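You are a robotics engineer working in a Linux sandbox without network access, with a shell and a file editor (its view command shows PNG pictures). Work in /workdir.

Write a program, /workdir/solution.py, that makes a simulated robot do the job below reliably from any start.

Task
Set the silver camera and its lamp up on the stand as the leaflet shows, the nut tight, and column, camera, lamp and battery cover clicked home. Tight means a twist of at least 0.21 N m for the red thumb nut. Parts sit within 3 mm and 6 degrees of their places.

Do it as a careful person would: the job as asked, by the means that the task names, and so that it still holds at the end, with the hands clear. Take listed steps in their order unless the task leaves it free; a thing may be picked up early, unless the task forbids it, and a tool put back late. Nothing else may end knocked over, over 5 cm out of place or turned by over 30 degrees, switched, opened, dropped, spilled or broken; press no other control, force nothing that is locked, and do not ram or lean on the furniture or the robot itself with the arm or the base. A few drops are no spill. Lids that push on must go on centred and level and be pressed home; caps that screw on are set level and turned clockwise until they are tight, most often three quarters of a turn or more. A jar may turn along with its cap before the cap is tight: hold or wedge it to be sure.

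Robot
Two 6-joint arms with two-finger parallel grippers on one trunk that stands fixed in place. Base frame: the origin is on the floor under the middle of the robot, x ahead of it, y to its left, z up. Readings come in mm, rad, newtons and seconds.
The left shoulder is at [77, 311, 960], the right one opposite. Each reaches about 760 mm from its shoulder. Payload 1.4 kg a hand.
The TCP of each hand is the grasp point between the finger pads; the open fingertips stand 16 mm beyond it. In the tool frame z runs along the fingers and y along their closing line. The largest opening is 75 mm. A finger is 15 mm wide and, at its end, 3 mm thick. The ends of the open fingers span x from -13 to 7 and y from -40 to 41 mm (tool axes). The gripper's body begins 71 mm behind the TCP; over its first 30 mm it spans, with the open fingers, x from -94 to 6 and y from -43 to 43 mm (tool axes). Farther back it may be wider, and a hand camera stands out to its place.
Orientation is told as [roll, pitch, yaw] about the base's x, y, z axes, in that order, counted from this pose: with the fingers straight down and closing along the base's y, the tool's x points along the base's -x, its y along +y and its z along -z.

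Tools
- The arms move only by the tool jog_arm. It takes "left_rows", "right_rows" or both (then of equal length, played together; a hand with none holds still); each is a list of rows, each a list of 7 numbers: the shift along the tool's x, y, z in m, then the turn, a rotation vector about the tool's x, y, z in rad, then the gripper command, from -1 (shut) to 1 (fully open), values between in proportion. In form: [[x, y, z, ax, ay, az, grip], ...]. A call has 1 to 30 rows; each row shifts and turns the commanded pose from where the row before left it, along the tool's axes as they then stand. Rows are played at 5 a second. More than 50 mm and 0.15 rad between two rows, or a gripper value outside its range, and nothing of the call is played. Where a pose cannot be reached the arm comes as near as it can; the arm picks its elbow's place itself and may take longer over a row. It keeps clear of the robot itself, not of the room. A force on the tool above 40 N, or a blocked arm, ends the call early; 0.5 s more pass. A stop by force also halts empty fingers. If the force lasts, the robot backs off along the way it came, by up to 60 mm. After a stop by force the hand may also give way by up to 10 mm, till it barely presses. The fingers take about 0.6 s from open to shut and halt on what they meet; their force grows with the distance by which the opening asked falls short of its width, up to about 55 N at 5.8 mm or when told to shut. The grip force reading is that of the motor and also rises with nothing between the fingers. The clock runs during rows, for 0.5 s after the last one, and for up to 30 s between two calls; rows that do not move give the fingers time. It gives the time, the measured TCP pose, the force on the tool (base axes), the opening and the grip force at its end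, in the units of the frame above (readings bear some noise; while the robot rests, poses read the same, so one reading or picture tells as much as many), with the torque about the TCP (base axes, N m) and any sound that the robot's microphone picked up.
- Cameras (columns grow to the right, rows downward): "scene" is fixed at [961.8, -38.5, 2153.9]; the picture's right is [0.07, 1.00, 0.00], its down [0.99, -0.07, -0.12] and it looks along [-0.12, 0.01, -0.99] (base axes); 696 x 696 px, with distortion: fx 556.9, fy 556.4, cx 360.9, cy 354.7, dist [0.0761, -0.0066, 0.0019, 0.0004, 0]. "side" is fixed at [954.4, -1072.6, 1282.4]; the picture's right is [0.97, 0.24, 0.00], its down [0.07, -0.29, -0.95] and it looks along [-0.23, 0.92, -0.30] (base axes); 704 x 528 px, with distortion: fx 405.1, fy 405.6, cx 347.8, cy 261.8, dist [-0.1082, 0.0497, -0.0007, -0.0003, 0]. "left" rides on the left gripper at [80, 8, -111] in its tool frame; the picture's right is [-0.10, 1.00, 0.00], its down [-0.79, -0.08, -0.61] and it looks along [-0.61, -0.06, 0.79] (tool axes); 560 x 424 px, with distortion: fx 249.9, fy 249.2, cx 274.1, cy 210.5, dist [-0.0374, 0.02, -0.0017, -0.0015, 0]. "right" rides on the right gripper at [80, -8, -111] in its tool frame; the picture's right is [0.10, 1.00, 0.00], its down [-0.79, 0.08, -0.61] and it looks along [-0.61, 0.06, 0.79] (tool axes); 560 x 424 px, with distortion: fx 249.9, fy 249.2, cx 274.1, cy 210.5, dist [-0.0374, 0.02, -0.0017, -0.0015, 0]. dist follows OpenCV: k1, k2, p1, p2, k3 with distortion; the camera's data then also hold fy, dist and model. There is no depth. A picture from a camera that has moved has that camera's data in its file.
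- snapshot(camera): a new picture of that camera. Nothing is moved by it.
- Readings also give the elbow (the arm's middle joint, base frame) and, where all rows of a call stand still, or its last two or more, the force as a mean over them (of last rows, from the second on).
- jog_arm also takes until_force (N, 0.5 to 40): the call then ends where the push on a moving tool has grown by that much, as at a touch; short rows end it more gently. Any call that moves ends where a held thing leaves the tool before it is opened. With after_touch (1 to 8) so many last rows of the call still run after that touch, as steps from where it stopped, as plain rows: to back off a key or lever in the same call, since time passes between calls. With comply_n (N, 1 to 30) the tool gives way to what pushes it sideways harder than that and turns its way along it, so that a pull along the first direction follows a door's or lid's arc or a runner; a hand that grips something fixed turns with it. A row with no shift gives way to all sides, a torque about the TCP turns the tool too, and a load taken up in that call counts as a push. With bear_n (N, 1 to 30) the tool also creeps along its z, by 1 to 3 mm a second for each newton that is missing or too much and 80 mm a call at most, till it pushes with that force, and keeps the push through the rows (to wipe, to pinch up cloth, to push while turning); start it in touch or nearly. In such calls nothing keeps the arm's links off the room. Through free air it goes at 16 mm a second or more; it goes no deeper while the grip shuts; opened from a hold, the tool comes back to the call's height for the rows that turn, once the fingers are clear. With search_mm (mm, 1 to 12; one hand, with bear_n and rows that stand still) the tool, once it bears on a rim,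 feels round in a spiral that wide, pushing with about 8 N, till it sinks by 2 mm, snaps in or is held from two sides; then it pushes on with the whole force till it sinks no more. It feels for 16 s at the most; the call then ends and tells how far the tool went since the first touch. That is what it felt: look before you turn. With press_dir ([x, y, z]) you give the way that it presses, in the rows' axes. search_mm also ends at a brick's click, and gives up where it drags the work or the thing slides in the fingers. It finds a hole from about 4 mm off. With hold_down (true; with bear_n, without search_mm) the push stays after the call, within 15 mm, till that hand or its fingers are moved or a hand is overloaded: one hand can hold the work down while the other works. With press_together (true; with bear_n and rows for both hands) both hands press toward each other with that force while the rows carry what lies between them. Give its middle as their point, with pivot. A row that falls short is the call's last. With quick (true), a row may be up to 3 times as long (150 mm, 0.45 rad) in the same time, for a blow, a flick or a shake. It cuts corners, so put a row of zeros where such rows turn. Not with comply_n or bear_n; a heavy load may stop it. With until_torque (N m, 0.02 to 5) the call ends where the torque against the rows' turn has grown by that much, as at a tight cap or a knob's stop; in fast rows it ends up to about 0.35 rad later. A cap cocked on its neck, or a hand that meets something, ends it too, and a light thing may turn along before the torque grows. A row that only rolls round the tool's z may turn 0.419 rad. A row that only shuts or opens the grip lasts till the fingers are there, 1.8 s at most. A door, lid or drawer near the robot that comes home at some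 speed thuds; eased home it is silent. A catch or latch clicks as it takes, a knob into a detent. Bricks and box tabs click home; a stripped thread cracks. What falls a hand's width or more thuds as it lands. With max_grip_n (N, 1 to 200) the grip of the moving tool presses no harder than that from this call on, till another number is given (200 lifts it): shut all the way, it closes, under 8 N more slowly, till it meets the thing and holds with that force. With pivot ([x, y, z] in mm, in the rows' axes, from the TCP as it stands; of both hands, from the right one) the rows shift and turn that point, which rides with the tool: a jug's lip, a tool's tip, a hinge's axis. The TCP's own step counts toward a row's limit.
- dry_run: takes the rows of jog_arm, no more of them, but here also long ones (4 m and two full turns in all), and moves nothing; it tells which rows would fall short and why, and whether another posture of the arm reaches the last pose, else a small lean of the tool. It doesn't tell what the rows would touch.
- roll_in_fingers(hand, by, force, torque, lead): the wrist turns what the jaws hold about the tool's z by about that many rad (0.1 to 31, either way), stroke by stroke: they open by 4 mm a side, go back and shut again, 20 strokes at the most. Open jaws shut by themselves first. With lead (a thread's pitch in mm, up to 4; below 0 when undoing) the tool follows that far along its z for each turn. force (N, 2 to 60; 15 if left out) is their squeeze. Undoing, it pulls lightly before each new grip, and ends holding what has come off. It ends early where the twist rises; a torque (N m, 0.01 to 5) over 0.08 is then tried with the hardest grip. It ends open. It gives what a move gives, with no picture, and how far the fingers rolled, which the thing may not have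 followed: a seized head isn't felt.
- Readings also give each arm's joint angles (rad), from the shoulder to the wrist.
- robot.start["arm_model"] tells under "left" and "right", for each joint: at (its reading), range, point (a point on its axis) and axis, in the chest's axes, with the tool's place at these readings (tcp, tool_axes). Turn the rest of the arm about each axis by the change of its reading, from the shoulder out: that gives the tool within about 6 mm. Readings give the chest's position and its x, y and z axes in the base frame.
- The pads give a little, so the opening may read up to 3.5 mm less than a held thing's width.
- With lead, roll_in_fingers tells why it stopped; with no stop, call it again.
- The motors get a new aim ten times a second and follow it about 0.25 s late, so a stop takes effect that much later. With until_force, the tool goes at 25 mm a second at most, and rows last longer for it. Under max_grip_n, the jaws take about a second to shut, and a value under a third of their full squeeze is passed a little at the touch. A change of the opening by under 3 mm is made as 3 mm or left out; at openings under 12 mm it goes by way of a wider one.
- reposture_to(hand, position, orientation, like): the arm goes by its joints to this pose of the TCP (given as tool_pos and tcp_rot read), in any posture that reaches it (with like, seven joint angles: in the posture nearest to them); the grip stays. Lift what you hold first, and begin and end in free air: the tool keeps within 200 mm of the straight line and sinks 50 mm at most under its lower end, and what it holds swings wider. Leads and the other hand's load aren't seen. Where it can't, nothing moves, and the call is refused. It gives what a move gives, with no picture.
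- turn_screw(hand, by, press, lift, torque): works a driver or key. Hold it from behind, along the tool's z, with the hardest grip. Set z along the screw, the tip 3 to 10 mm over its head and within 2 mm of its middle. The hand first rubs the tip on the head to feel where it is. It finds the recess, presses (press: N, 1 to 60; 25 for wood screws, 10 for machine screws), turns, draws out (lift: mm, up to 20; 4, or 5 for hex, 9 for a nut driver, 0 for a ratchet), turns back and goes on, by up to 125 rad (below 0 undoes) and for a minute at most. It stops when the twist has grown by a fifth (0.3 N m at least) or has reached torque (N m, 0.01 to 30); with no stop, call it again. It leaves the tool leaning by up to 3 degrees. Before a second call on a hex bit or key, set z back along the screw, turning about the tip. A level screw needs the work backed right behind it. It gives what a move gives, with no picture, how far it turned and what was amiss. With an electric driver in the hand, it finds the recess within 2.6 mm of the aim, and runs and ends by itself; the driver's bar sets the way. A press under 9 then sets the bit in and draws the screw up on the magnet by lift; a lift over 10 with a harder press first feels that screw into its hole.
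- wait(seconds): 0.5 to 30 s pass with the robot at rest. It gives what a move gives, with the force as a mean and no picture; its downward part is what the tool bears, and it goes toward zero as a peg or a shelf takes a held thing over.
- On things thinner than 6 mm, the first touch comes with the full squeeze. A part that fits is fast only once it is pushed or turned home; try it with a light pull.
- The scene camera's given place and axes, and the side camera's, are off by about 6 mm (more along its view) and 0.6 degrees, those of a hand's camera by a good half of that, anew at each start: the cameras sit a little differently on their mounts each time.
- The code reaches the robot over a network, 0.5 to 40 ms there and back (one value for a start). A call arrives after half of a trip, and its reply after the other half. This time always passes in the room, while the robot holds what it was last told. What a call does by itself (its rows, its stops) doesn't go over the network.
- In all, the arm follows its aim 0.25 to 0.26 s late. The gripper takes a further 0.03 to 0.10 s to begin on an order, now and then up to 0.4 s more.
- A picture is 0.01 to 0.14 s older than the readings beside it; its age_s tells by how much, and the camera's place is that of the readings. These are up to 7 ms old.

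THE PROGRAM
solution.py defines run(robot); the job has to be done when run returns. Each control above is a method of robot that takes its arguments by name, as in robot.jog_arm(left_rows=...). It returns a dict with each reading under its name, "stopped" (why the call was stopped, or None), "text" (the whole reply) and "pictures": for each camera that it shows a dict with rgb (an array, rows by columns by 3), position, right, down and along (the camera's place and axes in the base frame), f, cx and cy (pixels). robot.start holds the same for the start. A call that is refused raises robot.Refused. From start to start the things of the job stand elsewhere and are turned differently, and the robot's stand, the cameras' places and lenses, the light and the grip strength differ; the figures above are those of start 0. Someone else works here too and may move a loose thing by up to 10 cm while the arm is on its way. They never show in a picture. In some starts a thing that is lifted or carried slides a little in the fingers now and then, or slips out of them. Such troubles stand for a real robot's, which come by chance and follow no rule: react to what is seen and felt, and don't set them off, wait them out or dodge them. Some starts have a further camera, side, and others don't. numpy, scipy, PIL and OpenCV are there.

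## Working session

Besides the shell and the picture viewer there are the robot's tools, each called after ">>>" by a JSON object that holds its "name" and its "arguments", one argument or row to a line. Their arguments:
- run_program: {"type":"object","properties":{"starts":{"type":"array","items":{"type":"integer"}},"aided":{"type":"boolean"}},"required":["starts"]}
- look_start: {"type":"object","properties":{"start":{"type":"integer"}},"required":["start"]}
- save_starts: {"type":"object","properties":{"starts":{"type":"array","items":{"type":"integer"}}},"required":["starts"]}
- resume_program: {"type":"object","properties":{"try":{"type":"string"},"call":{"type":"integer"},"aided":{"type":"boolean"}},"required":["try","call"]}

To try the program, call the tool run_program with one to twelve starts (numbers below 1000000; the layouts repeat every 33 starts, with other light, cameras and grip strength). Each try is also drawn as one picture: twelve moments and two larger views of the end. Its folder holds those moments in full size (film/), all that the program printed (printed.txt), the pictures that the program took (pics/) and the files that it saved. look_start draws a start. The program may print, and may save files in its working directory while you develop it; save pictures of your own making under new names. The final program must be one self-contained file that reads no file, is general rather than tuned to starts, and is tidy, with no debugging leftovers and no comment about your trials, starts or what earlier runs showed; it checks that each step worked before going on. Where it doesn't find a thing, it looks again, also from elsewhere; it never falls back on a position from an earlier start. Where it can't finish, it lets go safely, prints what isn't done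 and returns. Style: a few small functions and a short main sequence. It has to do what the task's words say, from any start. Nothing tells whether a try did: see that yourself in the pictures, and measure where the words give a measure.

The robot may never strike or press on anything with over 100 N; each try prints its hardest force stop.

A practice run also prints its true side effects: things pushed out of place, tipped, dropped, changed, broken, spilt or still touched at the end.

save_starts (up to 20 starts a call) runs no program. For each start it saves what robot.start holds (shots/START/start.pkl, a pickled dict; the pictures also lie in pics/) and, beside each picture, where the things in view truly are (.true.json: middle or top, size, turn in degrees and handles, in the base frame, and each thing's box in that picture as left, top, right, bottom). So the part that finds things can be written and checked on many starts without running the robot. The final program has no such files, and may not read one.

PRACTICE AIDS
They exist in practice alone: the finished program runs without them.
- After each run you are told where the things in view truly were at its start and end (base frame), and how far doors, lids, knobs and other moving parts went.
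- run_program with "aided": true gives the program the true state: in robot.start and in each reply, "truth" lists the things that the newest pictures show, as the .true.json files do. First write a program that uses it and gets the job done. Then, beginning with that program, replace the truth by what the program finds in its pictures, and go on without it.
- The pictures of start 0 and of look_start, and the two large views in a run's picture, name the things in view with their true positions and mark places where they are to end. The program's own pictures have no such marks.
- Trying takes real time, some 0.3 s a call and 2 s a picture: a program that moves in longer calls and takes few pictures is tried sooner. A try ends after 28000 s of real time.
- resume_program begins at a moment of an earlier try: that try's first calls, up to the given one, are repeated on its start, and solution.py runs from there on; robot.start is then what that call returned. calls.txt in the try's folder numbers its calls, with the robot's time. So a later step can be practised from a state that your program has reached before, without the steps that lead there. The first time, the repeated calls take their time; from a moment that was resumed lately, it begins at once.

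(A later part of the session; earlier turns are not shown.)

```bash
cd /workdir; cat src/b_hand.py src/c_vision.py
```

```text
def box_corners(x0, x1, y0, y1, z0, z1):
    return np.array(list(itertools.product((x0, x1), (y0, y1), (z0, z1))), float)


def finger_shape(side):
    """One finger in the tool frame, its pad in the plane y = 0."""
    shape, mirror = Shape(), np.array([1, side, 1.])
    sections = [(16.5, 2, -6), (11, 3, -9.4), (-12.7, 7.3, -26), (-35, 16.5, -41), (-49, 22.5, -60), (-58, 23.5, -90)]
    rings = [box_corners(back, 6.6, 0, thick, z, z) * mirror for z, thick, back in sections]
    for a, b in zip(rings, rings[1:]):
        shape.solid(np.r_[a, b])
    shape.solid(box_corners(-94, 6.6, 0, 24, -70, -56) * mirror)
    shape.solid(box_corners(*((-94, -60) if side > 0 else (-30, 6.6)), -38, 0, -70, -59) * mirror)
    outer = [(6.6, 0, 16.5), (6.6, 2, 16.5), (6.6, 7.3, -12.7)] + (
        [(6.6, 22.3, -48.5), (6.6, 23.9, -58)] if side > 0 else [(6.6, 22.9, -50.3), (6.6, 23, -64)])
    inner = [(3.6, 0, 16.5), (-9.4, 0, 11), (-25.5, 0, -12), (-40.6, 0, -35)]
    for line in (np.array(outer) * mirror, np.array(inner) * mirror):
        for a, b in zip(line, line[1:]):
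            shape.edge(np.eye(4), a, b, X, X)
    return shape.done()


def palm_shape():
    shape = Shape()
    shape.solid(box_corners(-94, 4, -43, 43, -95, -70))
    shape.solid(box_corners(-76, -12, -32, 32, -205, -95))
    return shape.done()


FINGERS = {side: finger_shape(side) for side in (1, -1)}
PALM = palm_shape()
MOUNT = {'left': pose([80.3, 8, -110.8], rotation([-.4955, -.5475, 1.601])),
         'right': pose([80.3, -8.3, -111.3], rotation([-.5323, -.4838, 1.4147]))}
MOUNT_SPREAD = spread(2.5, 2.5, 4, .25, .25, .25)


def gripper(T, opening):
    """The pieces of a hand whose tool frame is T."""
    return [(FINGERS[side], T @ shift(y=side * opening / 2)) for side in (1, -1)] + [(PALM, T)]
# ---------------------------------------------------------------- pictures and edge fitting

class Picture:
    """A picture with the lens distortion taken out, and the edge evidence in it."""

    def __init__(self, data):
        self.K = np.array([[data['f'], 0, data['cx']], [0, data.get('fy', data['f']), data['cy']], [0, 0, 1]])
        self.size = np.array(data['rgb'].shape[1::-1])
        maps = cv2.initUndistortRectifyMap(self.K, np.array(data.get('dist', np.zeros(5)), float), None, self.K,
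                                           tuple(map(int, self.size)), cv2.CV_32FC1)
        self.rgb = cv2.remap(data['rgb'].astype(np.float32), *maps, cv2.INTER_CUBIC,
                             borderMode=cv2.BORDER_REPLICATE).clip(0, 255)
        self.valid = (np.minimum(*maps) > 2) & (maps[0] < self.size[0] - 3) & (maps[1] < self.size[1] - 3)
        self.told = pose(data['position'], Rotation.from_matrix(np.c_[data['right'], data['down'], data['along']]).as_matrix())
        soft = cv2.GaussianBlur(self.rgb ** GAMMA, (0, 0), .7)
        self.gx, self.gy = (cv2.Scharr(soft, -1, *d) / 32 for d in ((1, 0), (0, 1)))
        around = cv2.GaussianBlur(soft.mean(2), (0, 0), 2.5) ** (1 / GAMMA) + 1
        self.level = (around * .03 + 1.5) * GAMMA * around ** (GAMMA - 1)
        self.maps = {}

    def project(self, points):
        return points[..., :2] / points[..., 2:].clip(min=1) * self.K.diagonal()[:2] + self.K[:2, 2]

    def ray(self, pixels):
        return np.c_[(np.atleast_2d(pixels) - self.K[:2, 2]) / self.K.diagonal()[:2], np.ones(len(np.atleast_2d(pixels)))]

    def inside(self, pixels):
        ok = ((pixels > 3) & (pixels < self.size - 4)).all(-1)
        u, v = np.where(ok[..., None], pixels, 0).astype(int).T
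        return ok & self.valid[v, u].T

    @staticmethod
    def read(image, pixels):
        pixels = pixels.astype(np.float32)
        return cv2.remap(image, pixels[..., 0], pixels[..., 1], cv2.INTER_LINEAR, borderMode=cv2.BORDER_REPLICATE)

    def evidence(self, blur):
        """Edge evidence from 0 to 1 in 24 layers: 8 directions of any shade, then 16 that tell dark from bright."""
        if 0 not in self.maps:
            xx, xy, yy = (cv2.GaussianBlur((a * b).mean(2), (0, 0), .7)
                          for a, b in ((self.gx, self.gx), (self.gx, self.gy), (self.gy, self.gy)))
            strength = np.sqrt(np.hypot(xx - yy, 2 * xy))
            direction = np.arctan2(2 * xy, xx - yy) / 2
            crest = (strength / (cv2.dilate(strength, np.ones((3, 3))) + 1e-3)) ** 2
            strength = crest * strength ** 2 / (strength ** 2 + self.level ** 2) * self.valid
            gx, gy = self.gx.mean(2), self.gy.mean(2)
            layers = [strength * np.cos(direction - k * np.pi / 8) ** 8 for k in range(8)]
            layers += [layers[k % 8] * (gx * np.cos(k * np.pi / 8) + gy * np.sin(k * np.pi / 8) > 0) for k in range(16)]
            self.maps[0] = np.array(layers, np.float32)
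        if blur not in self.maps:
            self.maps[blur] = np.array([cv2.GaussianBlur(m, (0, 0), blur) for m in self.maps[0]]) * np.sqrt(1 + blur ** 2 / 1.2)
        return self.maps[blur]


class Outline:
    """Sample points on the visible edges of a shape at pose T (camera frame); others are (shape, pose, margin)."""

    def __init__(self, picture, shape, T, others=(), step=2.5):
        eye = inv(T)[:3, 3]
        rays = unit(eye - (shape.a + shape.b) / 2)
        f1, f2 = (shape.n1 * rays).sum(1), (shape.n2 * rays).sum(1)
        seen = np.where(shape.smooth > 0, f1 * f2 < 0, np.maximum(f1, f2) > .08)
        a, b = apply(T, shape.a), apply(T, shape.b)
        length = np.linalg.norm(picture.project(b) - picture.project(a), axis=1).clip(max=800) / step
        counts = np.ceil(length).astype(int) * (seen & (np.minimum(a[:, 2], b[:, 2]) > 15) & (length > .2))
        index = np.repeat(np.arange(len(counts)), counts)
        fraction = (np.arange(len(index)) - np.repeat(np.cumsum(counts) - counts, counts) + .5) / counts[index]
        points, rim = shape.edge_points(index, fraction, eye)
        keep = picture.inside(picture.project(apply(T, points)))
        keep[keep] = ~shape.hides(eye, points[keep] + unit(eye - points[keep]) * (.3 + 2 * shape.bevel[index[keep], None]), -.2)
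        for other, place, margin in others:
            keep[keep] = ~other.hides(inv(place)[:3, 3], apply(inv(place) @ T, points[keep]), margin)
        self.index, self.fraction, self.points = index[keep], fraction[keep], points[keep]
        index = self.index
        self.shade = shape.shade[index]
        self.weight = (shape.weight * length / counts.clip(min=1))[index] * np.where(rim[keep] | (self.shade != 0), 1, .6)
        seen_at = apply(T, self.points)
        self.pixels = picture.project(seen_at)
        self.tangent = unit(picture.project(b[index]) - picture.project(a[index]))
        self.normal = self.tangent[:, ::-1] * [1, -1]
        lens = np.zeros((len(index), 2, 3))
        lens[:, 0, 0] = lens[:, 1, 1] = 1
        lens[:, :, 2] = -seen_at[:, :2] / seen_at[:, 2:]
        lens = (lens * picture.K[0, 0] / seen_at[:, 2, None, None]) @ T[:3, :3]
        self.flow = np.concatenate([lens, np.cross(self.points[:, None], lens)], 2)
        self.J = np.einsum('ni,nij->nj', self.normal, self.flow)

    def __len__(self):
        return len(self.index)

    def scores(self, picture, pixels, blur, some=slice(None)):
        """Mean edge evidence under the samples, for each set of pixel places."""
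        normal = self.normal[some] * np.where(self.shade[some] < 0, -1, 1)[:, None]
        direction = np.round(np.arctan2(normal[:, 1], normal[:, 0]) * 8 / np.pi).astype(int)
        layer = np.where(self.shade[some] == 0, direction % 8, 8 + direction % 16)
        u = (pixels[..., 0] + .5).clip(0, picture.size[0] - 1).astype(int)
        v = (pixels[..., 1] + .5).clip(0, picture.size[1] - 1).astype(int)
        return picture.evidence(blur)[layer, v, u] @ self.weight[some] / self.weight[some].sum()

    def offsets(self, picture, reach):
        """For each sample, how far along its normal the likeliest edge lies, and how clear that edge is."""
        steps = np.arange(-2 * reach - 1, 2 * reach + 1.1, .5)
        line = self.pixels[:, None] + steps[None, :, None] * self.normal[:, None]
        gx, gy = (sum(picture.read(g, line + s * self.tangent[:, None]) for s in (-1.3, 0, 1.3)) / 3
                  for g in (picture.gx, picture.gy))
        across = gx * self.normal[:, None, :1] + gy * self.normal[:, None, 1:]
        along = gx * self.tangent[:, None, :1] + gy * self.tangent[:, None, 1:]
        size = np.sqrt((across ** 2).mean(2))
        clear = (size ** 2 - 3 * (along ** 2).mean(2)).clip(min=0) * (across.mean(2) * self.shade[:, None] >= 0)
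        clear = clear / (clear + picture.read(picture.level, self.pixels[None]).T ** 2)
        left, mid, right = size[:, :-2], size[:, 1:-1], size[:, 2:]
        place = steps[1:-1] + .25 * (right - left) / (2 * mid - left - right).clip(min=1e-6)
        merit = ((mid >= left) & (mid > right)) * clear[:, 1:-1] * mid ** .3 * np.exp(-.5 * (steps[1:-1] / reach) ** 2)
        rows, best = np.arange(len(self)), merit.argmax(1)
        found = merit[rows, best] > 0
        return np.where(found, place[rows, best], 0), clear[rows, best + 1] * found


def search(picture, shape, T, cov, others, keep=3):
    """The few poses within the spread cov about T that the edge evidence favours most."""
    line = Outline(picture, shape, T, others)
    if len(line) < 8:
        return []
    some = slice(None, None, len(line) // 150 + 1)
    flow, rng = line.flow[some], np.random.default_rng(0)
    metric = np.einsum('nij,nik->jk', flow, flow) / len(flow)
    root = np.linalg.cholesky(cov + spread(*[.01] * 6))
    sizes, axes = np.linalg.eigh(root.T @ metric @ root)
    sizes, axes = np.sqrt(sizes.clip(min=1e-9)), root @ axes
    if sizes.max() < .8:
        return [T]
    blur = 1 if sizes.max() < 3 else 2 if sizes.max() < 10 else 3
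    count = int(np.clip(np.prod(np.maximum(1, 3 * sizes / blur)) * 6, 300, 12000))
    draws = rng.normal(size=(count, 6)) * 1.2 * (sizes > .4 * blur)
    for blur, width in ((blur, blur), (min(blur, 2), .6 * blur), (1, .6), (1, 0)):
        twists = (draws @ axes.T).astype(np.float32)
        pixels = line.pixels[some].astype(np.float32) + (twists @ flow.reshape(-1, 6).T.astype(np.float32)).reshape(len(draws), -1, 2)
        merit = line.scores(picture, pixels, blur, some) - .004 * (draws ** 2).sum(1)
        best = []
        for i in np.argsort(-merit)[:400]:
            if len(best) < (12 if width else keep) and all(np.linalg.norm((draws[i] - b) * sizes) > 1.5 * blur for b in best):
                best.append(draws[i])
        draws = np.repeat(best, 80, 0)
        draws += rng.normal(size=draws.shape) * np.minimum(width / sizes, .7) * (np.arange(len(draws)) % 80 > 0)[:, None]
    return [T @ expand(axes @ b) for b in best]


class Fit:
    """A shape's pose (camera frame) drawn onto the edges of a picture, from a start near it and a prior."""

    def __init__(self, picture, shape, T, prior, cov, others):
        stiffness = np.linalg.inv(cov + spread(*[.01] * 6))
        self.quality = self.merit = self.amount = 0
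        self.T, self.info = T, np.zeros((6, 6))
        for reach in (2, 1.5, 1, 1):
            line = Outline(picture, shape, self.T, others)
            if len(line) < 8:
                return
            offset, clear = line.offsets(picture, reach)
            off_prior, step = twist_of(inv(prior) @ self.T), np.zeros(6)
            for _ in range(4):
                agree = 1 / (1 + ((offset - line.J @ step) / (.5 * reach)) ** 2) ** 2
                weight = line.weight * clear * agree / PIXEL_NOISE ** 2
                self.info = line.J.T @ (weight[:, None] * line.J)
                pull = line.J.T @ (weight * offset)
                step = np.linalg.solve(self.info + stiffness, pull - stiffness @ off_prior)
            self.T = self.T @ expand(step)
        self.pull = pull - self.info @ step
        self.line, self.offset, self.trust = line, offset - line.J @ step, weight
        self.amount = line.weight.sum()
        self.quality = (line.weight * clear * np.exp(-.5 * (self.offset / .8) ** 2)).sum() / self.amount
        off_prior = twist_of(inv(prior) @ self.T)
        self.surprise = np.sqrt(off_prior @ stiffness @ off_prior)
        self.merit = self.quality - .004 * self.surprise ** 2


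PIXEL_NOISE = .9
GAMMA = 2


def locate(picture, shape, prior, cov, others=()):
    fits = [Fit(picture, shape, T, prior, cov, others) for T in search(picture, shape, prior, cov, others)]
    return max(fits, key=lambda fit: fit.merit, default=None)
```

```bash
cd /workdir; cat base.py; cat shapes0.py; cat dev.py; cat tab.py; cat mont.py
```

```text
import numpy as np, cv2, pickle, time, os
from scipy.spatial.transform import Rotation as Rot
R0=np.diag([-1.,1,-1])
def rpy2R(r): return Rot.from_euler('xyz',r).as_matrix()@R0
def R2rpy(R): return Rot.from_matrix(R@R0).as_euler('xyz')
def rv(v): return Rot.from_rotvec(v).as_matrix()
def Rz(a): return rv([0,0,a])
def Ry(a): return rv([0,a,0])
def Rx(a): return rv([a,0,0])
def logR(R): return Rot.from_matrix(R).as_rotvec()
D=np.pi/180
np.set_printoptions(precision=2,suppress=True,linewidth=200)
class Arm:
    def __init__(s,robot,side):
        s.r=robot; s.side=side; s.upd(robot.start); s.cp=s.p.copy(); s.cR=s.R.copy(); s.g=1.
    def upd(s,d):
        s.d=d; k=s.side+'_'
        s.p=np.array(d[k+'tool_pos']); s.R=rpy2R(d[k+'tcp_rot']); s.F=np.array(d[k+'wrist_force']); s.T=np.array(d[k+'wrist_torque'])
        s.w=d[k+'gripper_width']; s.q=np.array(d[k+'joint angles']); s.ff=d[k+'finger_force']
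    def rows(s,p,R,step=30,astep=.14,g=None):
        g=s.g if g is None else g
        w=logR(s.cR.T@R); dp=np.array(p)-s.cp
        n=int(max(1,np.ceil(np.linalg.norm(dp)/step),np.ceil(np.linalg.norm(w)/astep)))
        return [list((s.cR@rv(w*i/n)).T@dp/n/1000)+list(w/n)+[g] for i in range(n)]
    def move(s,p,R=None,step=30,astep=.14,g=None,hold=0,**kw):
        R=s.cR if R is None else R
        rows=s.rows(p,R,step,astep,g); s.g=rows[0][6]
        rows+=[[0]*6+[s.g]]*hold
        for i in range(0,len(rows),30):
            d=s.r.jog_arm(**{s.side+'_rows':[[float(x) for x in r] for r in rows[i:i+30]]},**kw); s.upd(d)
            if d['stopped']: print('STOP',d['stopped']); break
        s.cp=np.array(p,float); s.cR=R
        return d
    def show(s,tag=''):
        print(tag,s.side,'t',s.d['time_s'],'p',s.p,'err',s.p-s.cp,'aerr',logR(s.R@s.cR.T)/D,'F',s.F,'T',s.T,'w',s.w,'q',s.q)

class Kin:
    def __init__(s,start,side):
        m=start['arm_model'][side]; I=[0,1,3,4,5,6]; s.I=I
        s.at=np.array(m['at'])[I]; s.rng=np.array(m['range'])[I]
        c=np.array(start['chest position'])
        s.pt=np.array(m['point'])[I]+c; s.ax=np.array(m['axis'])[I]; s.ax/=np.linalg.norm(s.ax,axis=1)[:,None]
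        s.tcp=np.array(m['tcp'])+c; s.R=Rot.from_matrix(np.array(m['tool_axes']).T).as_matrix()
    def fk(s,q,full=False):
        R=np.eye(3); t=np.zeros(3); P=[];A=[]
        for i in range(6):
            P.append(R@s.pt[i]+t); A.append(R@s.ax[i])
            Ri=cv2.Rodrigues(s.ax[i]*(q[i]-s.at[i]))[0]
            t=t+R@(s.pt[i]-Ri@s.pt[i]); R=R@Ri
        p=R@s.tcp+t; Rt=R@s.R
        return (p,Rt,np.array(P),np.array(A)) if full else (p,Rt)
    def ik(s,p,R,q0=None,margin=0.0,it=40):
        q=np.array(s.at if q0 is None else q0,float)
        for _ in range(it):
            pp,RR,P,A=s.fk(q,True)
            e=np.r_[p-pp,200*cv2.Rodrigues(R@RR.T)[0].ravel()]
            if np.linalg.norm(e)<.05: break
            J=np.vstack([np.cross(A,pp-P).T,200*A.T])
            dq=np.linalg.solve(J.T@J+100*np.eye(6),J.T@e)
            dq*=min(1,.4/np.abs(dq).max())
            q=np.clip(q+dq,s.rng[:,0]+margin,s.rng[:,1]-margin)
        return q,np.linalg.norm(e)

LAG=np.array([.009,.025,.017,.018,.014,.015])
CAMP={'left':np.array([80,8,-111.]),'right':np.array([80,-8,-111.])}
class Hand(Arm):
    def __init__(s,robot,side):
        s.K=Kin(robot.start,side); Arm.__init__(s,robot,side); s.qc=s.qm.copy(); s.home=s.qm.copy()
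    def upd(s,d):
        Arm.upd(s,d); s.qm=s.K.ik(s.p,s.R,s.q[s.K.I])[0]
    def path(s,qs,g=None,hold=0,**kw):
        g=s.g if g is None else g; s.g=g; rows=[]
        for q in qs:
            p,R=s.K.fk(q); rows+=s.rows(p,R,45,.145); s.cp,s.cR=p,R
        rows+=[[0]*6+[g]]*hold
        for i in range(0,len(rows),30):
            d=s.r.jog_arm(**{s.side+'_rows':[[float(x) for x in r] for r in rows[i:i+30]]},**kw); s.upd(d)
            if d['stopped'] or 'reach' in d['text']: print('STOP',d['stopped'],[l for l in d['text'].split('\n') if 'reach' in l])
            if 'sound' in d['text'] or 'heard' in d['text']: print([l for l in d['text'].split('\n') if 'sound' in l or 'heard' in l])
        s.qc=np.array(qs[-1]); return d
    def goto(s,p,R,step=25,g=None,hold=1,fix=1,**kw):
        p=np.array(p,float); p0,R1=s.p,s.R; w=logR(R1.T@R)
        n=int(max(1,np.ceil(np.linalg.norm(p-p0)/step),np.ceil(np.linalg.norm(w)/.12)))
        q=s.qm; qs=[]; lag=s.qc-s.qm; 
        for i in range(1,n+1):
            q1,e=s.K.ik(p0+(p-p0)*i/n,R1@rv(w*i/n),q,margin=.04)
            lag=np.clip(lag+(q1-q)*6,-LAG,LAG); q=q1; qs.append(q+lag)
        if e>1: print('IK',e,q)
        d=s.path(qs,g,hold,**kw)
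        for _ in range(fix):
            e=q-s.qm
            d=s.path([np.where(abs(e)>.004,q+LAG*np.sign(e),s.qc)],hold=1)
        s.err=p-s.p; return d
    def grip(s,g,**kw): return s.path([s.qc],g,hold=3,**kw)
    def reach(s,p,R,margin=.08): return s.K.ik(np.array(p,float),R,s.qm,margin=margin)[1]<.5
    def snap(s): return s.r.snapshot(camera=s.side)['pictures'][s.side]
    def view(s,t,az,tilt,dist=170,off=22):
        R=Rz(az*D)@Ry(-tilt*D)@R0; a=(37.6-off)*D
        p=np.array(t)-R@(CAMP[s.side]+dist*np.array([-np.sin(a),0,np.cos(a)]))
        return p,R
def thing(tr,name): return [t for t in tr if t['name']==name]
FRONT=turn(X,90); BACK=turn(X,-90)@turn(Z,180); UNDER=turn(X,180)
G=dict(f_t=12.3,f_r=29.5,f_b=3,f_bw=43.6,f_bd=35.6,f_br=4.6,f_sw=22.3,f_sd=16.3,
 c_h=110,c_tw=16,c_td=11.4,c_th=7.2,c_sd=5.5,
 b_t=9,b_r=6,b_b=1.4,b_x1=-68,b_x2=60,b_sw=16,b_sd=10,b_hw=16.3,b_hd=11.4,b_sh=17,b_tw=13.6,b_td=7.6,
 n_h=7,n_b=.3,n_d=30,n_t=17,
 l_w=68,l_y0=-14,l_y1=14,l_h=70,l_b=2.5,l_hx=15,l_hd=16.4,l_rh=62,l_rt=3.5,l_rx=36.5,l_ry=-12.3,l_yf=-33.3,l_f=4.5,l_ix=28.5,l_pw=16.5,l_pd=10.5,l_py=0,
 k_w=96,k_h=57.4,k_d=30,k_b=3.5,k_sx=10,k_sz=28.6,k_sw=62,k_sh=44,k_so=0,k_lx=10,k_ld=32,k_rd=40,k_rh=3,k_ll=29,k_lz=29,k_pw=16.6,k_pd=10.3,k_px=0,k_py=0,k_gw=15,k_gh=32,k_gx=-36.5,k_gz=22,k_go=1,k_bd=9,k_bx=-35,
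 v_b=1.5,v_w=58,v_d=26,v_h=13,v_r=3,y_d=14,y_h=49,a_W=64,a_t=3,a_h=63.8,a_w=20.8,d_h=63.9,d_w=20.8,h_r=8,h_b=1.2,h_hx=0,h_hx2=55,h_hy=45,h_hd=15.7)
def shapes(G):
    g=type('g',(),G); S={}
    s=S['foot']=Shape(); s.prism(rect(180,110,g.f_r),0,g.f_t,bevel=g.f_b,bottom=.4); s.prism(rect(g.f_bw,g.f_bd,g.f_br),g.f_t,45,bottom=.5); s.mark(rect(g.f_sw,g.f_sd),45)
    s=S['column']=Shape(); s.prism(rect(22,16),0,g.c_h); s.prism(rect(g.c_tw,g.c_td),g.c_h,g.c_h+g.c_th,bevel=.5); s.prism(disc(g.c_sd),g.c_h+g.c_th,130)
    s=S['bracket']=Shape(); s.prism(rect(200,36,g.b_r),0,g.b_t,bevel=g.b_b); s.mark(rect(g.b_hw,g.b_hd),g.b_t)
    for x in (g.b_x1,g.b_x2): s.prism(rect(g.b_sw,g.b_sd,0,x,0),g.b_t,g.b_sh-1.2,top=.5,bottom=.5,sides=.5); s.mark(rect(g.b_tw,g.b_td,0,x),g.b_sh,shade=1)
    s=S['nut']=Shape(); s.prism(disc(g.n_d),0,g.n_t,bevel=g.n_b); s.mark(disc(g.n_h),g.n_t)
    s=S['lamp']=Shape(); s.prism(rect(g.l_w,g.l_y1-g.l_y0,0,0,(g.l_y0+g.l_y1)/2),0,g.l_h,bevel=g.l_b)
    yf=g.l_yf
    for x in (-1,1):
        s.mark(disc(g.l_hd,x*g.l_hx),g.l_h); s.prism(rect(g.l_rt,g.l_ry-yf,0,x*(g.l_rx-g.l_rt/2),(yf+g.l_ry)/2),0,g.l_rh)
        s.prism(rect(g.l_rx-g.l_rt-g.l_ix,2.5,0,x*(g.l_rx-g.l_rt+g.l_ix)/2,yf+1.25),g.l_f,60,top=0,bottom=0,sides=.3)
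    s.prism(rect(2*g.l_rx-2*g.l_rt,g.l_y0-yf,0,0,(yf+g.l_y0)/2),0,g.l_f,sides=0,top=.3)
    s.mark(rect(g.l_pw,g.l_pd,0,0,g.l_py),0,UNDER)
    s=S['camera']=Shape(); s.prism(rect(g.k_w,g.k_d),0,g.k_h,bevel=g.k_b); s.mark(rect(g.k_sw,g.k_sh,0,-g.k_sx,g.k_sz),g.k_d/2+g.k_so,BACK)
    s.prism(disc(g.k_rd,g.k_lx,g.k_lz),g.k_d/2,g.k_d/2+g.k_rh,FRONT); s.prism(disc(g.k_ld,g.k_lx,g.k_lz),g.k_d/2+g.k_rh,g.k_ll,FRONT); s.mark(rect(g.k_pw,g.k_pd,0,g.k_px,g.k_py),0,UNDER)
    s.mark(rect(g.k_gw,g.k_gh,0,g.k_gx,g.k_gz),g.k_d/2+g.k_go,FRONT); s.prism(disc(g.k_bd,g.k_bx),g.k_h,60,top=.5,bottom=.5)
    s=S['cover']=Shape(); s.prism(rect(g.v_w,g.v_d,g.v_r),0,g.v_h,bevel=g.v_b)
    s=S['battery']=Shape(); s.prism(disc(g.y_d),0,g.y_h)
    for n,h,w,H in (('filter',g.a_h,g.a_w,83),('diffuser',g.d_h,g.d_w,100)):
        s=S[n]=Shape(); s.prism(rect(g.a_W,g.a_t),0,h); s.prism(rect(w,g.a_t),h,H,bottom=0)
    s=S['holder']=Shape(); s.prism(rect(190,140,g.h_r),0,22,bevel=g.h_b,bottom=.5)
    for x in (g.h_hx,g.h_hx2): s.mark(disc(g.h_hd,x,g.h_hy),22)
    return {k:s.done() for k,s in S.items()}
NAMES={'photo stand foot':'foot','camera bracket':'bracket','green battery':'battery','amber filter':'filter','white diffuser':'diffuser','square column':'column','red thumb nut':'nut','silver camera':'camera','black photo lamp':'lamp','blue battery cover':'cover','camera parts holder':'holder'}
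def truepose(t,S):
    n=NAMES[t['name']]; T=pose(t['centre'])@turn(Z,t['yaw'])@turn(X,t['tilt'] if t['tilt']>80 else 0)
    return T@pose(-S[n].middle)
import glob,json,pickle,sys,os,time
for _f in sorted(glob.glob('/workdir/src/[a-y]_*.py')): exec(compile(open(_f).read(),_f,'exec'))
from mont import mont
np.set_printoptions(precision=2,suppress=True,linewidth=200)
def loadpic(f):
    d=json.load(open(f[:-4]+'.json')); d['rgb']=cv2.imread(f)[:,:,::-1]; return d
def draw(pic,items,s=2,others=None,box=None,gam=.7,flip=True,step=1.5):
    x0,y0,x1,y1=box or (0,0,*pic.size)
    M=np.array([[s,0,-x0*s],[0,s,-y0*s]],float)
    im=cv2.warpAffine((255*(pic.rgb[:,:,::-1]/255)**gam).astype(np.uint8),M,(int((x1-x0)*s),int((y1-y0)*s)),flags=cv2.INTER_CUBIC)
    for k,(sh,T) in enumerate(items):
        o=[(a,b,-.2) for j,(a,b) in enumerate(items) if j!=k]+list(others or [])
        l=Outline(pic,sh,T,o,step)
        for p in l.pixels: cv2.circle(im,tuple(np.round((p-[x0,y0])*s*8).astype(int).tolist()),5 if s<4 else 8,(0,255,0),-1,cv2.LINE_AA,3)
    return im[::-1,::-1].copy() if flip else im
import pickle,json,glob
def truth(s):
    out={}
    for f in glob.glob(f'shots/{s}/pics/*.true.json'):
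        for x in json.load(open(f))['things']:
            out[(x['name'],tuple(x['centre']))]=x
    return list(out.values())
if __name__=='__main__':
  for s in range(34):
    t=truth(s)
    def g(n,full=True):
        r=[x for x in t if x['name']==n]
        return ' '.join('%d,%d,%d/%d/%d'%(*x['centre'],x['yaw'],x['tilt']) if full else '%d,%d/%d'%(*x['centre'][:2],x['tilt']) for x in r)
    print(s,'F',g('photo stand foot'),'B',g('camera bracket'),'C',g('silver camera'),'L',g('black photo lamp'),'cov',g('blue battery cover'),'N',g('red thumb nut',0),'bat',g('green battery',0),'col',g('square column',0))
import sys,cv2,numpy as np
def mont(files,cols=3,scale=1,rot=False,out='v/a.png',crop=None,label=True):
    ims=[]
    for f in files:
        im=cv2.imread(f) if isinstance(f,str) else f
        if crop: im=im[crop[1]:crop[3],crop[0]:crop[2]]
        if rot: im=im[::-1,::-1]
        im=cv2.resize(im,None,fx=scale,fy=scale,interpolation=cv2.INTER_CUBIC if scale>1 else cv2.INTER_AREA)
        if label and isinstance(f,str): cv2.putText(im,f.split('/')[-1][:-4],(3,14),0,.5,(0,255,0),1)
        ims.append(im)
    h=max(i.shape[0] for i in ims); w=max(i.shape[1] for i in ims)
    ims=[cv2.copyMakeBorder(i,0,h-i.shape[0],0,w-i.shape[1],0) for i in ims]
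    while len(ims)%cols: ims.append(np.zeros_like(ims[0]))
    cv2.imwrite(out,np.vstack([np.hstack(ims[i:i+cols]) for i in range(0,len(ims),cols)]))
if __name__=='__main__':
    mont(sys.argv[4:],int(sys.argv[1]),float(sys.argv[2]),sys.argv[3]=='r')
def crop(run,n,side,x,y,w,size=480,gam=1.0):
    im=cv2.imread(f'runs/{run}/pics/{n:03d}_{side}.png')[::-1,::-1]
    M=np.array([[size/w,0,size/2-x*size/w],[0,size/w,size/2-y*size/w]])
    im=cv2.warpAffine(im,M,(size,size),flags=cv2.INTER_CUBIC)
    return (255*(im/255.)**gam).astype(np.uint8)
```

View /workdir/start0/pics/000_side.png

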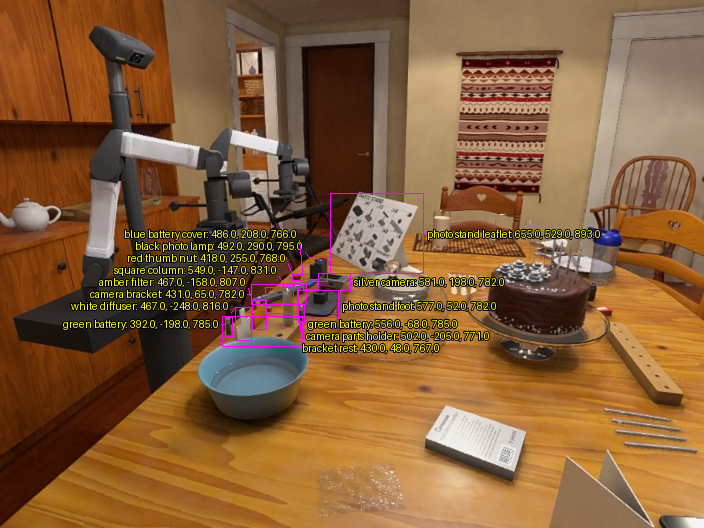

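```bash
cd /workdir; python3 tab.py; cat t9.py; python3 -c "
import pickle; G=pickle.load(open('G2_2.pkl','rb')); print({k:round(float(v),2) for k,v in G.items()})
s=pickle.load(open('shots/0/start.pkl','rb')); print(s.keys()); print(s['arm_model'])"
```

```text
0 F 577,52,782/-91/0 B 431,65,782/-122/0 C 581,198,782/173/90 L 492,290,795/-90/0 cov 486,208,766/82/0 N 418,255/0 bat 392,-198/0 556,-68/0 col 549,-147/0
1 F 527,48,782/-92/0 B 385,112,782/-90/0 C 532,220,782/7/90 L 431,281,795/-100/0 cov 348,414,766/-109/0 N 351,323/0 bat 557,-115/0 438,-43/0 col 452,-111/0
2 F 582,-101,782/-96/0 B 465,-43,779/90/14 C 579,78,782/-68/90 L 494,125,795/-90/0 cov 469,45,767/30/0 N 407,147/0 bat 407,-302/0 631,-340/0 col 555,-298/0
3 F 473,-109,782/-75/0 B 349,-84,782/-93/0 C 520,62,790/-90/0 L 418,98,784/52/90 cov 320,231,766/-85/0 N 298,138/0 bat 287,-112/0 521,-266/0 col 428,-268/0
4 F 555,42,782/-93/0 B 397,122,768/-87/0 C 612,229,782/124/90 L 514,255,784/-93/90 cov 412,404,766/-94/0 N 425,267/0 bat 449,-291/0 462,-27/0 col 533,-106/0
5 F 588,41,782/-96/0 B 430,60,782/-89/0 C 611,251,782/-179/90 L 506,244,784/74/90 cov 398,368,766/117/0 N 420,234/0 bat 423,-334/0 397,-174/0 col 548,-108/0
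6 F 403,43,782/77/0 B 258,47,782/85/0 C 466,209,782/119/90 L 347,282,795/-87/0 cov 263,260,766/146/0 N 332,187/0 bat 484,-277/0 429,-232/0 col 372,-109/0
7 F 516,20,782/-102/0 B 362,30,777/-86/34 C 544,203,782/0/90 L 432,216,795/-117/0 cov 352,280,766/107/0 N 339,200/0 bat 369,-352/0 330,-126/0 col 499,-148/0
8 F 511,58,782/-80/0 B 368,78,782/-94/0 C 537,244,790/-90/0 L 468,281,795/-97/0 cov 354,329,766/85/0 N 394,252/0 bat 582,-73/0 366,-298/0 col 486,-115/0
9 F 511,8,782/-78/0 B 380,-21,782/-85/0 C 524,180,782/89/90 L 446,231,795/-88/0 cov 366,191,766/-46/0 N 590,142/0 bat 457,-117/0 357,-185/0 col 516,-187/0
10 F 519,-92,782/-101/0 B 397,-103,782/-84/0 C 541,89,782/-152/90 L 442,140,795/-90/0 cov 351,249,766/65/0 N 448,57/0 bat 507,-217/0 504,-438/0 col 483,-282/0
11 F 533,-102,782/-93/0 B 397,-23,782/-107/0 C 566,97,790/-67/0 L 434,132,795/-95/0 cov 498,85,766/88/0 N 356,148/0 bat 580,-267/0 373,-195/0 col 484,-272/0
12 F 513,71,782/-86/0 B 376,99,782/-80/0 C 568,233,782/75/90 L 428,260,784/2/90 cov 359,359,766/90/0 N 500,250/0 bat 436,-293/0 530,-271/0 col 556,-99/0
13 F 439,112,782/-92/0 B 288,124,780/132/6 C 461,286,790/-69/0 L 279,283,795/-86/0 cov 248,408,766/-144/0 N 376,291/0 bat 479,-40/0 258,-122/0 col 399,-90/0
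14 F 528,28,782/-90/0 B 389,54,782/-95/0 C 547,198,782/-176/90 L 442,290,795/-90/0 cov 358,252,766/-142/0 N 453,209/0 bat 560,-204/0 372,-318/0 col 486,-115/0
15 F 418,-65,782/-71/0 B 251,52,777/92/31 C 471,105,790/-98/0 L 336,100,784/-155/90 cov 244,248,766/-100/0 N 480,-287/0 bat 479,-192/0 244,-262/0 col 399,-280/0
16 F 437,20,782/-85/0 B 276,-1,782/-87/0 C 463,193,790/-85/0 L 395,235,795/-93/0 cov 281,199,766/-115/0 N 365,145/0 bat 357,-127/0 320,-130/0 col 350,-200/0
17 F 502,100,782/-94/0 B 381,107,782/-91/0 C 545,278,782/56/90 L 379,332,795/-107/0 cov 349,434,766/-63/0 N 401,247/0 bat 338,-127/0 572,-132/0 col 486,-67/0
18 F 540,31,782/-93/0 B 381,63,778/-124/5 C 545,225,782/136/90 L 380,223,784/-6/90 cov 351,393,766/-81/0 N 338,296/0 bat 416,-297/0 329,-119/90 col 486,-115/0
19 F 505,39,782/-92/0 B 391,60,782/-90/0 C 519,232,782/76/90 L 420,228,784/167/90 cov 338,192,766/103/0 N 339,304/0 bat 546,-256/0 348,-78/0 col 486,-115/0
20 F 541,-84,782/-90/0 B 429,-98,782/-85/0 C 624,85,782/84/90 L 451,116,795/-81/0 cov 550,73,766/-114/0 N 405,36/0 bat 504,-441/0 584,-198/0 col 512,-254/0
21 F 529,49,782/-89/0 B 365,34,782/-115/0 C 559,186,782/-172/90 L 410,218,784/-93/90 cov 360,310,766/-114/0 N 339,190/0 bat 329,-147/0 546,-104/0 col 487,-138/0
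22 F 403,-15,782/-98/0 B 278,28,782/-96/0 C 453,187,790/-82/0 L 263,186,795/-96/0 cov 251,292,766/-91/0 N 356,118/0 bat 246,-100/0 461,-183/0 col 372,-182/0
23 F 529,-6,782/-87/0 B 404,60,782/-95/0 C 575,207,790/-87/0 L 459,239,795/-90/0 cov 360,283,766/90/0 N 487,144/0 bat 438,-68/0 567,-242/0 col 459,-155/0
24 F 492,-65,782/-87/0 B 339,-8,768/-95/0 C 538,103,782/-14/90 L 380,183,795/-94/0 cov 362,270,766/-111/0 N 585,-161/0 bat 362,-338/0 592,-212/0 col 507,-245/0
25 F 509,48,782/-80/0 B 364,98,782/-90/0 C 575,233,782/-89/90 L 481,205,784/10/90 cov 353,383,766/74/0 N 374,238/0 bat 358,-226/0 551,-75/0 col 501,-143/0
26 F 517,-10,782/-100/0 B 402,-19,782/-88/0 C 556,170,782/89/90 L 459,157,784/121/90 cov 366,174,766/-75/0 N 350,317/0 bat 348,-301/0 584,-293/0 col 474,-180/0
27 F 534,-15,782/-81/0 B 368,16,782/-93/0 C 532,168,782/1/90 L 435,233,795/-101/0 cov 354,363,766/96/0 N 358,192/0 bat 515,-343/0 592,-289/0 col 486,-165/0
28 F 480,-97,782/-90/0 B 365,-55,780/82/4 C 527,87,782/87/90 L 396,123,795/-92/0 cov 317,89,766/166/0 N 283,-81/0 bat 527,-232/0 398,-204/0 col 442,-282/0
29 F 542,-29,782/-91/0 B 441,-40,782/-90/0 C 634,150,790/-90/0 L 413,164,784/21/90 cov 521,142,766/89/0 N 441,95/0 bat 386,-214/0 616,-226/0 col 546,-238/0
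30 F 522,14,782/-93/0 B 379,3,782/-82/0 C 568,188,790/-86/0 L 425,237,795/-87/0 cov 337,175,766/-94/0 N 392,157/0 bat 547,-333/0 536,-123/0 col 461,-159/0
31 F 522,-12,782/-102/0 B 382,40,782/-104/0 C 584,171,790/-85/0 L 459,234,795/-75/0 cov 386,198,766/71/0 N 492,147/0 bat 350,-327/0 565,-343/0 col 486,-165/0
32 F 506,-58,782/-91/0 B 391,-40,782/-90/0 C 559,120,782/74/90 L 457,150,784/-172/90 cov 368,235,766/-111/0 N 378,121/0 bat 590,-81/0 356,-176/0 col 544,-234/0
33 F 577,52,782/-91/0 B 431,65,782/-122/0 C 581,198,782/173/90 L 492,290,795/-90/0 cov 486,208,766/82/0 N 418,255/0 bat 392,-198/0 556,-68/0 col 549,-147/0
from t5 import *
from base import Kin
from scipy.optimize import least_squares
V,o,meta=pickle.load(open('ba2_2.pkl','rb'))
def grav(K,q):
    p,R,P,A=K.fk(q,True)
    pts=[(P[1]+P[2])/2,P[2],(P[2]+P[3])/2,P[3],P[4],p+R@[-44,0,-100]]; m=[.6,.9,.5,.45,.45,.75]; dist=[1,1,2,2,3,5]
    return np.array([sum(mm*9.81*np.cross(x-P[j],-Z)@A[j]/1000 for x,mm,d in zip(pts,m,dist) if d>=j) for j in range(6)])
sc=np.array([1,1,1,57.3,57.3,57.3])
for s in (1,3,5):
  for side in ('left','right'):
    D_=[(V[c[0]][0],m) for c,m in zip(o,meta) if m[0]==s and m[1]==side]
    m=D_[0][1]; K=Kin({'arm_model':m[4],'chest position':m[5]},side); M=m[3]
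    g=np.array([grav(K,m[2][side]['q']) for _,m in D_]); sg=np.array([np.clip((m[2][side]['qc']-m[2][side]['q'])/.005,-1,1) for _,m in D_])
    def f(x,mode):
        r=[]
        for (C,m),gg,ss in zip(D_,g,sg):
            q=m[2][side]['q']+x[:6]*DEG+(x[12:18]*gg*DEG if mode>0 else 0)+(x[18:24]*ss*DEG if mode>1 else 0)+(x[30:36]*np.tanh(gg/.03)*DEG if mode>2 else 0)
            T=expand(x[24:30]/sc)@pose(*K.fk(q))@M@expand(x[6:12]/sc); r.append(twist_of(inv(T@shift(0,0,130))@C@shift(0,0,130))*sc*[1,1,1,3,3,3])
        return np.r_[np.ravel(r),x[:6]*.05,x[6:12]*[.5,.5,.5,2,2,2],x[12:24]*.2,x[24:30]*[.7,.7,.7,3,3,3],x[30:]*.2]
    for mode in (0,1,2,3):
        r=least_squares(f,np.zeros(36),args=(mode,)); e=r.fun[:6*len(D_)].reshape(-1,6)/[1,1,1,3,3,3]
        print(s,side,mode,'res',e.std(0),*(['off',r.x[:6],'flex',r.x[12:18]] if mode in(1,3) else []),*(['\n     back',r.x[18:24],'gb',r.x[30:],'mnt',r.x[6:12],'base',r.x[24:30]] if mode==3 else []))
{'f_t': 12.98, 'f_r': 29.4, 'f_b': 3.86, 'f_bw': 43.97, 'f_bd': 35.66, 'f_br': 4.58, 'f_sw': 22.57, 'f_sd': 16.65, 'c_h': 110.25, 'c_tw': 16.22, 'c_td': 11.3, 'c_th': 6.89, 'c_sd': 5.52, 'b_t': 9.16, 'b_r': 6.01, 'b_b': 1.66, 'b_x1': -67.99, 'b_x2': 60.0, 'b_sw': 16.43, 'b_sd': 8.22, 'b_hw': 16.56, 'b_hd': 11.59, 'b_sh': 16.98, 'b_tw': 13.22, 'b_td': 7.17, 'n_h': 7.47, 'n_b': -0.28, 'n_d': 29.77, 'n_t': 17.66, 'l_w': 69.86, 'l_y0': -14.09, 'l_y1': 14.89, 'l_h': 70.01, 'l_b': 3.88, 'l_hx': 15.0, 'l_hd': 16.63, 'l_rh': 61.98, 'l_rt': 3.54, 'l_rx': 36.45, 'l_ry': -12.66, 'l_yf': -33.15, 'l_f': 4.29, 'l_ix': 28.08, 'l_pw': 16.83, 'l_pd': 10.95, 'l_py': 0.15, 'k_w': 96.5, 'k_h': 57.72, 'k_d': 31.51, 'k_b': 5.87, 'k_sx': 10.11, 'k_sz': 28.77, 'k_sw': 62.4, 'k_sh': 44.04, 'k_so': -0.43, 'k_lx': 11.66, 'k_ld': 32.74, 'k_rd': 43.89, 'k_rh':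 4.02, 'k_ll': 28.68, 'k_lz': 27.29, 'k_pw': 17.25, 'k_pd': 10.78, 'k_px': -0.09, 'k_py': 0.12, 'k_gw': 15.68, 'k_gh': 32.44, 'k_gx': -35.72, 'k_gz': 23.26, 'k_go': 0.51, 'k_bd': 10.22, 'k_bx': -33.05, 'v_b': 2.76, 'v_w': 58.43, 'v_d': 26.22, 'v_h': 14.31, 'v_r': 3.54, 'y_d': 13.71, 'y_h': 48.19, 'a_W': 64.12, 'a_t': 2.97, 'a_h': 63.44, 'a_w': 21.06, 'd_h': 63.1, 'd_w': 21.28, 'h_r': 8.04, 'h_b': 1.36, 'h_hx': 0.05, 'h_hx2': 55.09, 'h_hy': 45.12, 'h_hd': 16.29}
dict_keys(['stopped', 'text', 'time_s', 'left_tool_pos', 'left_tcp_rot', 'left_wrist_force', 'left_wrist_torque', 'left_gripper_width', 'left_finger_force', 'left_joint angles', 'left_elbow', 'right_tool_pos', 'right_tcp_rot', 'right_wrist_force', 'right_wrist_torque', 'right_gripper_width', 'right_finger_force', 'right_joint angles', 'right_elbow', 'chest position', 'chest axes', 'pictures', 'arm_model'])
{'left': {'at': [-0.58137, 0.09582, 0.0, 1.74358, 1.3186, 1.58232, -0.56671], 'range': [[-2.58309, 3.01942], [-1.53589, 2.05949], [0.0, 0.0], [0.03491, 3.05433], [-1.53589, 1.53589], [0.03491, 3.10669], [-2.05949, 2.05949]], 'point': [[60.0, 300.0, -40.9], [76.7, 311.0, 0.0], [76.7, 311.0, 0.0], [97.8, 324.8, 262.8], [308.6, 463.3, 255.6], [340.5, 484.3, 181.0], [306.8, 462.7, 146.4]], 'axis': [[0.0, 0.0, -1.0], [-0.5491, 0.8358, 0.0], [0.0, 0.0, 0.0], [-0.5491, 0.8358, 0.0], [-0.5491, 0.8358, 0.0], [0.8356, 0.549, -0.0164], [0.02, -0.0007, 0.9998]], 'slides': [False, False, False, False, False, False, False], 'tcp': [260.2, 462.1, 16.3], 'tool_axes': [[-0.9997, -0.0145, 0.02], [-0.0145, 0.9999, 0.001], [-0.02, 0.0007, -0.9998]]}, 'right': {'at': [0.53878, 0.26093, 0.0, 1.54165, 1.33727, 1.55666, 0.5215], 'range': [[-2.58309, 3.01942], [-1.53589, 2.05949], [0.0, 0.0], [0.03491, 3.05433], [-1.53589, 1.53589], [0.03491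, 3.10669], [-2.05949, 2.05949]], 'point': [[60.0, -300.0, -40.9], [77.2, -289.7, 0.0], [77.2, -289.7, 0.0], [135.6, -254.8, 255.1], [352.1, -125.3, 257.2], [386.1, -105.0, 183.2], [352.0, -124.8, 147.9]], 'axis': [[0.0, 0.0, 1.0], [-0.5132, 0.8583, 0.0], [0.0, 0.0, 0.0], [-0.5132, 0.8583, 0.0], [-0.5132, 0.8583, 0.0], [-0.8583, -0.5132, -0.0017], [-0.0058, 0.013, -0.9999]], 'slides': [False, False, False, False, False, False, False], 'tcp': [307.2, -123.9, 17.1], 'tool_axes': [[-0.9998, -0.0173, 0.0056], [-0.0173, 0.9998, 0.0131], [-0.0058, 0.013, -0.9999]]}}
```

```bash
cd /workdir; ls runs/009_start3/pics/*.png | wc -l; ls runs/009_start3/pics/ | grep png | tr '\n' ' '; ls v; cat solution.py | head -60
```

```text
62
000_left.png 000_right.png 000_scene.png 000_side.png 005_left.png 008_left.png 010_left.png 012_left.png 015_left.png 017_left.png 019_left.png 022_left.png 024_left.png 027_left.png 029_left.png 031_left.png 034_left.png 036_left.png 039_left.png 041_left.png 044_left.png 046_left.png 048_left.png 051_left.png 054_left.png 056_left.png 058_left.png 061_left.png 065_left.png 067_left.png 069_left.png 071_left.png 074_left.png 076_right.png 078_right.png 081_right.png 083_right.png 086_right.png 089_right.png 091_right.png 093_right.png 096_right.png 098_right.png 100_right.png 102_right.png 105_right.png 107_right.png 109_right.png 112_right.png 114_right.png 117_right.png 119_right.png 121_right.png 125_right.png 127_right.png 129_right.png 131_right.png 134_right.png 138_right.png 140_right.png 142_right.png 144_right.png a.png
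import sys; sys.path.insert(0,'/workdir')
from base import *
def run(robot):
    sys.stdout=open('log.txt','w')
    L=Hand(robot,'left'); Rr=Hand(robot,'right'); rec=[]
    def snap(H,tag,cam=None):
        p=robot.snapshot(camera=cam or H.side)['pictures'][cam or H.side]; rec.append(dict(tag=tag,cam=cam or H.side,**{h.side:dict(p=h.p,R=h.R,q=h.qm,qc=h.qc,w=h.w) for h in (L,Rr)}))
    L.goto([350,250,950],R0,fix=0)
    Rr.goto([470,-120,1110],Rz(75*D)@Ry(-68*D)@R0,fix=0,hold=2); Rr.show()
    for g in (1,-1):
      for yaw in (-105,-60,-15,30,75)[::g]:
        L.goto([450,90,920],Rz(yaw*D)@R0,fix=0,hold=2,g=g); L.show(); snap(Rr,'hand')
    pickle.dump((rec,robot.start['arm_model'],robot.start['chest position']),open('rec.pkl','wb'))
    sys.stdout.flush()
```

View /workdir/runs/009_start3/film.png

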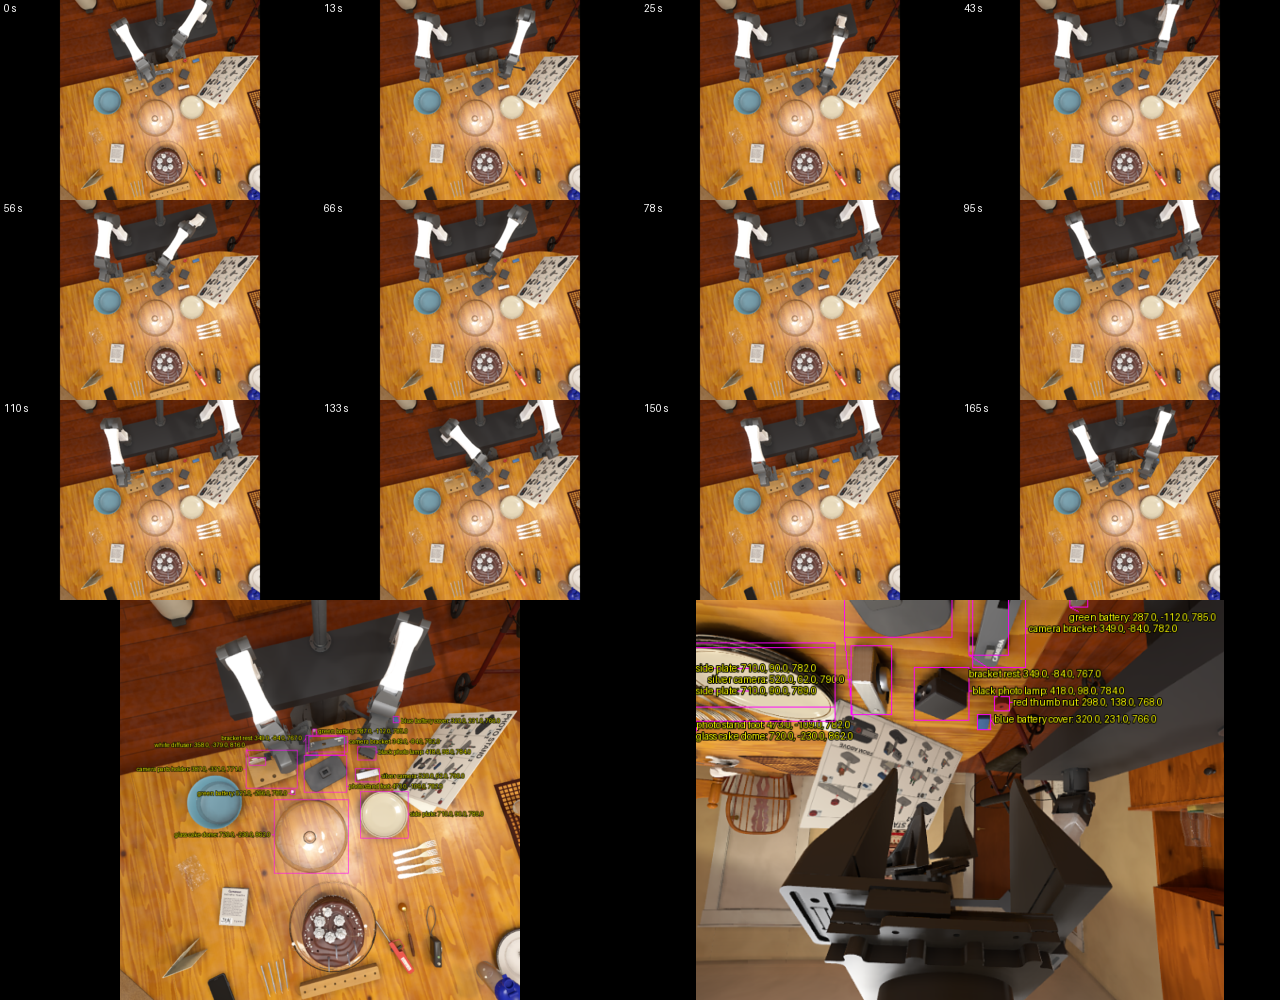

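```bash
cd /workdir; export OPENBLAS_NUM_THREADS=1; R=runs/009_start3/pics; python3 mont.py 3 0.9 r $R/005_left.png $R/012_left.png $R/024_left.png $R/036_left.png $R/048_left.png $R/058_left.png $R/078_right.png $R/098_right.png $R/119_right.png; ls runs/00[4-8]*/pics/*.png | tr '\n' ' '
```

```text
runs/004_start0/pics/000_left.png runs/004_start0/pics/000_right.png runs/004_start0/pics/000_scene.png runs/004_start0/pics/000_side.png runs/004_start0/pics/002_left.png runs/004_start0/pics/004_left.png runs/004_start0/pics/007_left.png runs/004_start0/pics/009_left.png runs/004_start0/pics/011_left.png runs/004_start0/pics/013_left.png runs/004_start0/pics/016_left.png runs/004_start0/pics/018_left.png runs/005_start0/pics/000_left.png runs/005_start0/pics/000_right.png runs/005_start0/pics/000_scene.png runs/005_start0/pics/000_side.png runs/005_start0/pics/003_left.png runs/005_start0/pics/006_left.png runs/005_start0/pics/008_left.png runs/005_start0/pics/010_left.png runs/005_start0/pics/012_left.png runs/005_start0/pics/015_left.png runs/005_start0/pics/017_left.png runs/005_start0/pics/019_left.png runs/005_start0/pics/022_left.png runs/005_start0/pics/024_left.png runs/005_start0/pics/026_left.png runs/005_start0/pics/029_left.png runs/006_start0/pics/000_left.png runs/006_start0/pics/000_right.png runs/006_start0/pics/000_scene.png runs/006_start0/pics/000_side.png runs/006_start0/pics/006_left.png runs/006_start0/pics/008_left.png runs/006_start0/pics/010_left.png runs/006_start0/pics/013_left.png runs/006_start0/pics/015_left.png runs/006_start0/pics/017_left.png runs/006_start0/pics/020_left.png runs/006_start0/pics/022_left.png runs/006_start0/pics/024_left.png runs/006_start0/pics/027_left.png runs/006_start0/pics/029_left.png runs/006_start0/pics/031_left.png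 runs/007_start1/pics/000_left.png runs/007_start1/pics/000_right.png runs/007_start1/pics/000_scene.png runs/007_start1/pics/000_side.png runs/008_start0/pics/000_left.png runs/008_start0/pics/000_right.png runs/008_start0/pics/000_scene.png runs/008_start0/pics/000_side.png runs/008_start0/pics/002_left.png runs/008_start0/pics/005_left.png runs/008_start0/pics/007_left.png runs/008_start0/pics/010_left.png runs/008_start0/pics/012_left.png runs/008_start0/pics/015_left.png runs/008_start0/pics/017_left.png runs/008_start0/pics/020_left.png runs/008_start0/pics/022_left.png runs/008_start0/pics/025_left.png runs/008_start0/pics/027_left.png runs/008_start0/pics/030_left.png runs/008_start0/pics/032_left.png runs/008_start0/pics/035_left.png runs/008_start0/pics/037_left.png runs/008_start0/pics/042_right.png runs/008_start0/pics/045_right.png runs/008_start0/pics/047_right.png runs/008_start0/pics/050_right.png runs/008_start0/pics/053_right.png runs/008_start0/pics/055_right.png runs/008_start0/pics/058_right.png runs/008_start0/pics/060_right.png runs/008_start0/pics/062_right.png 
```

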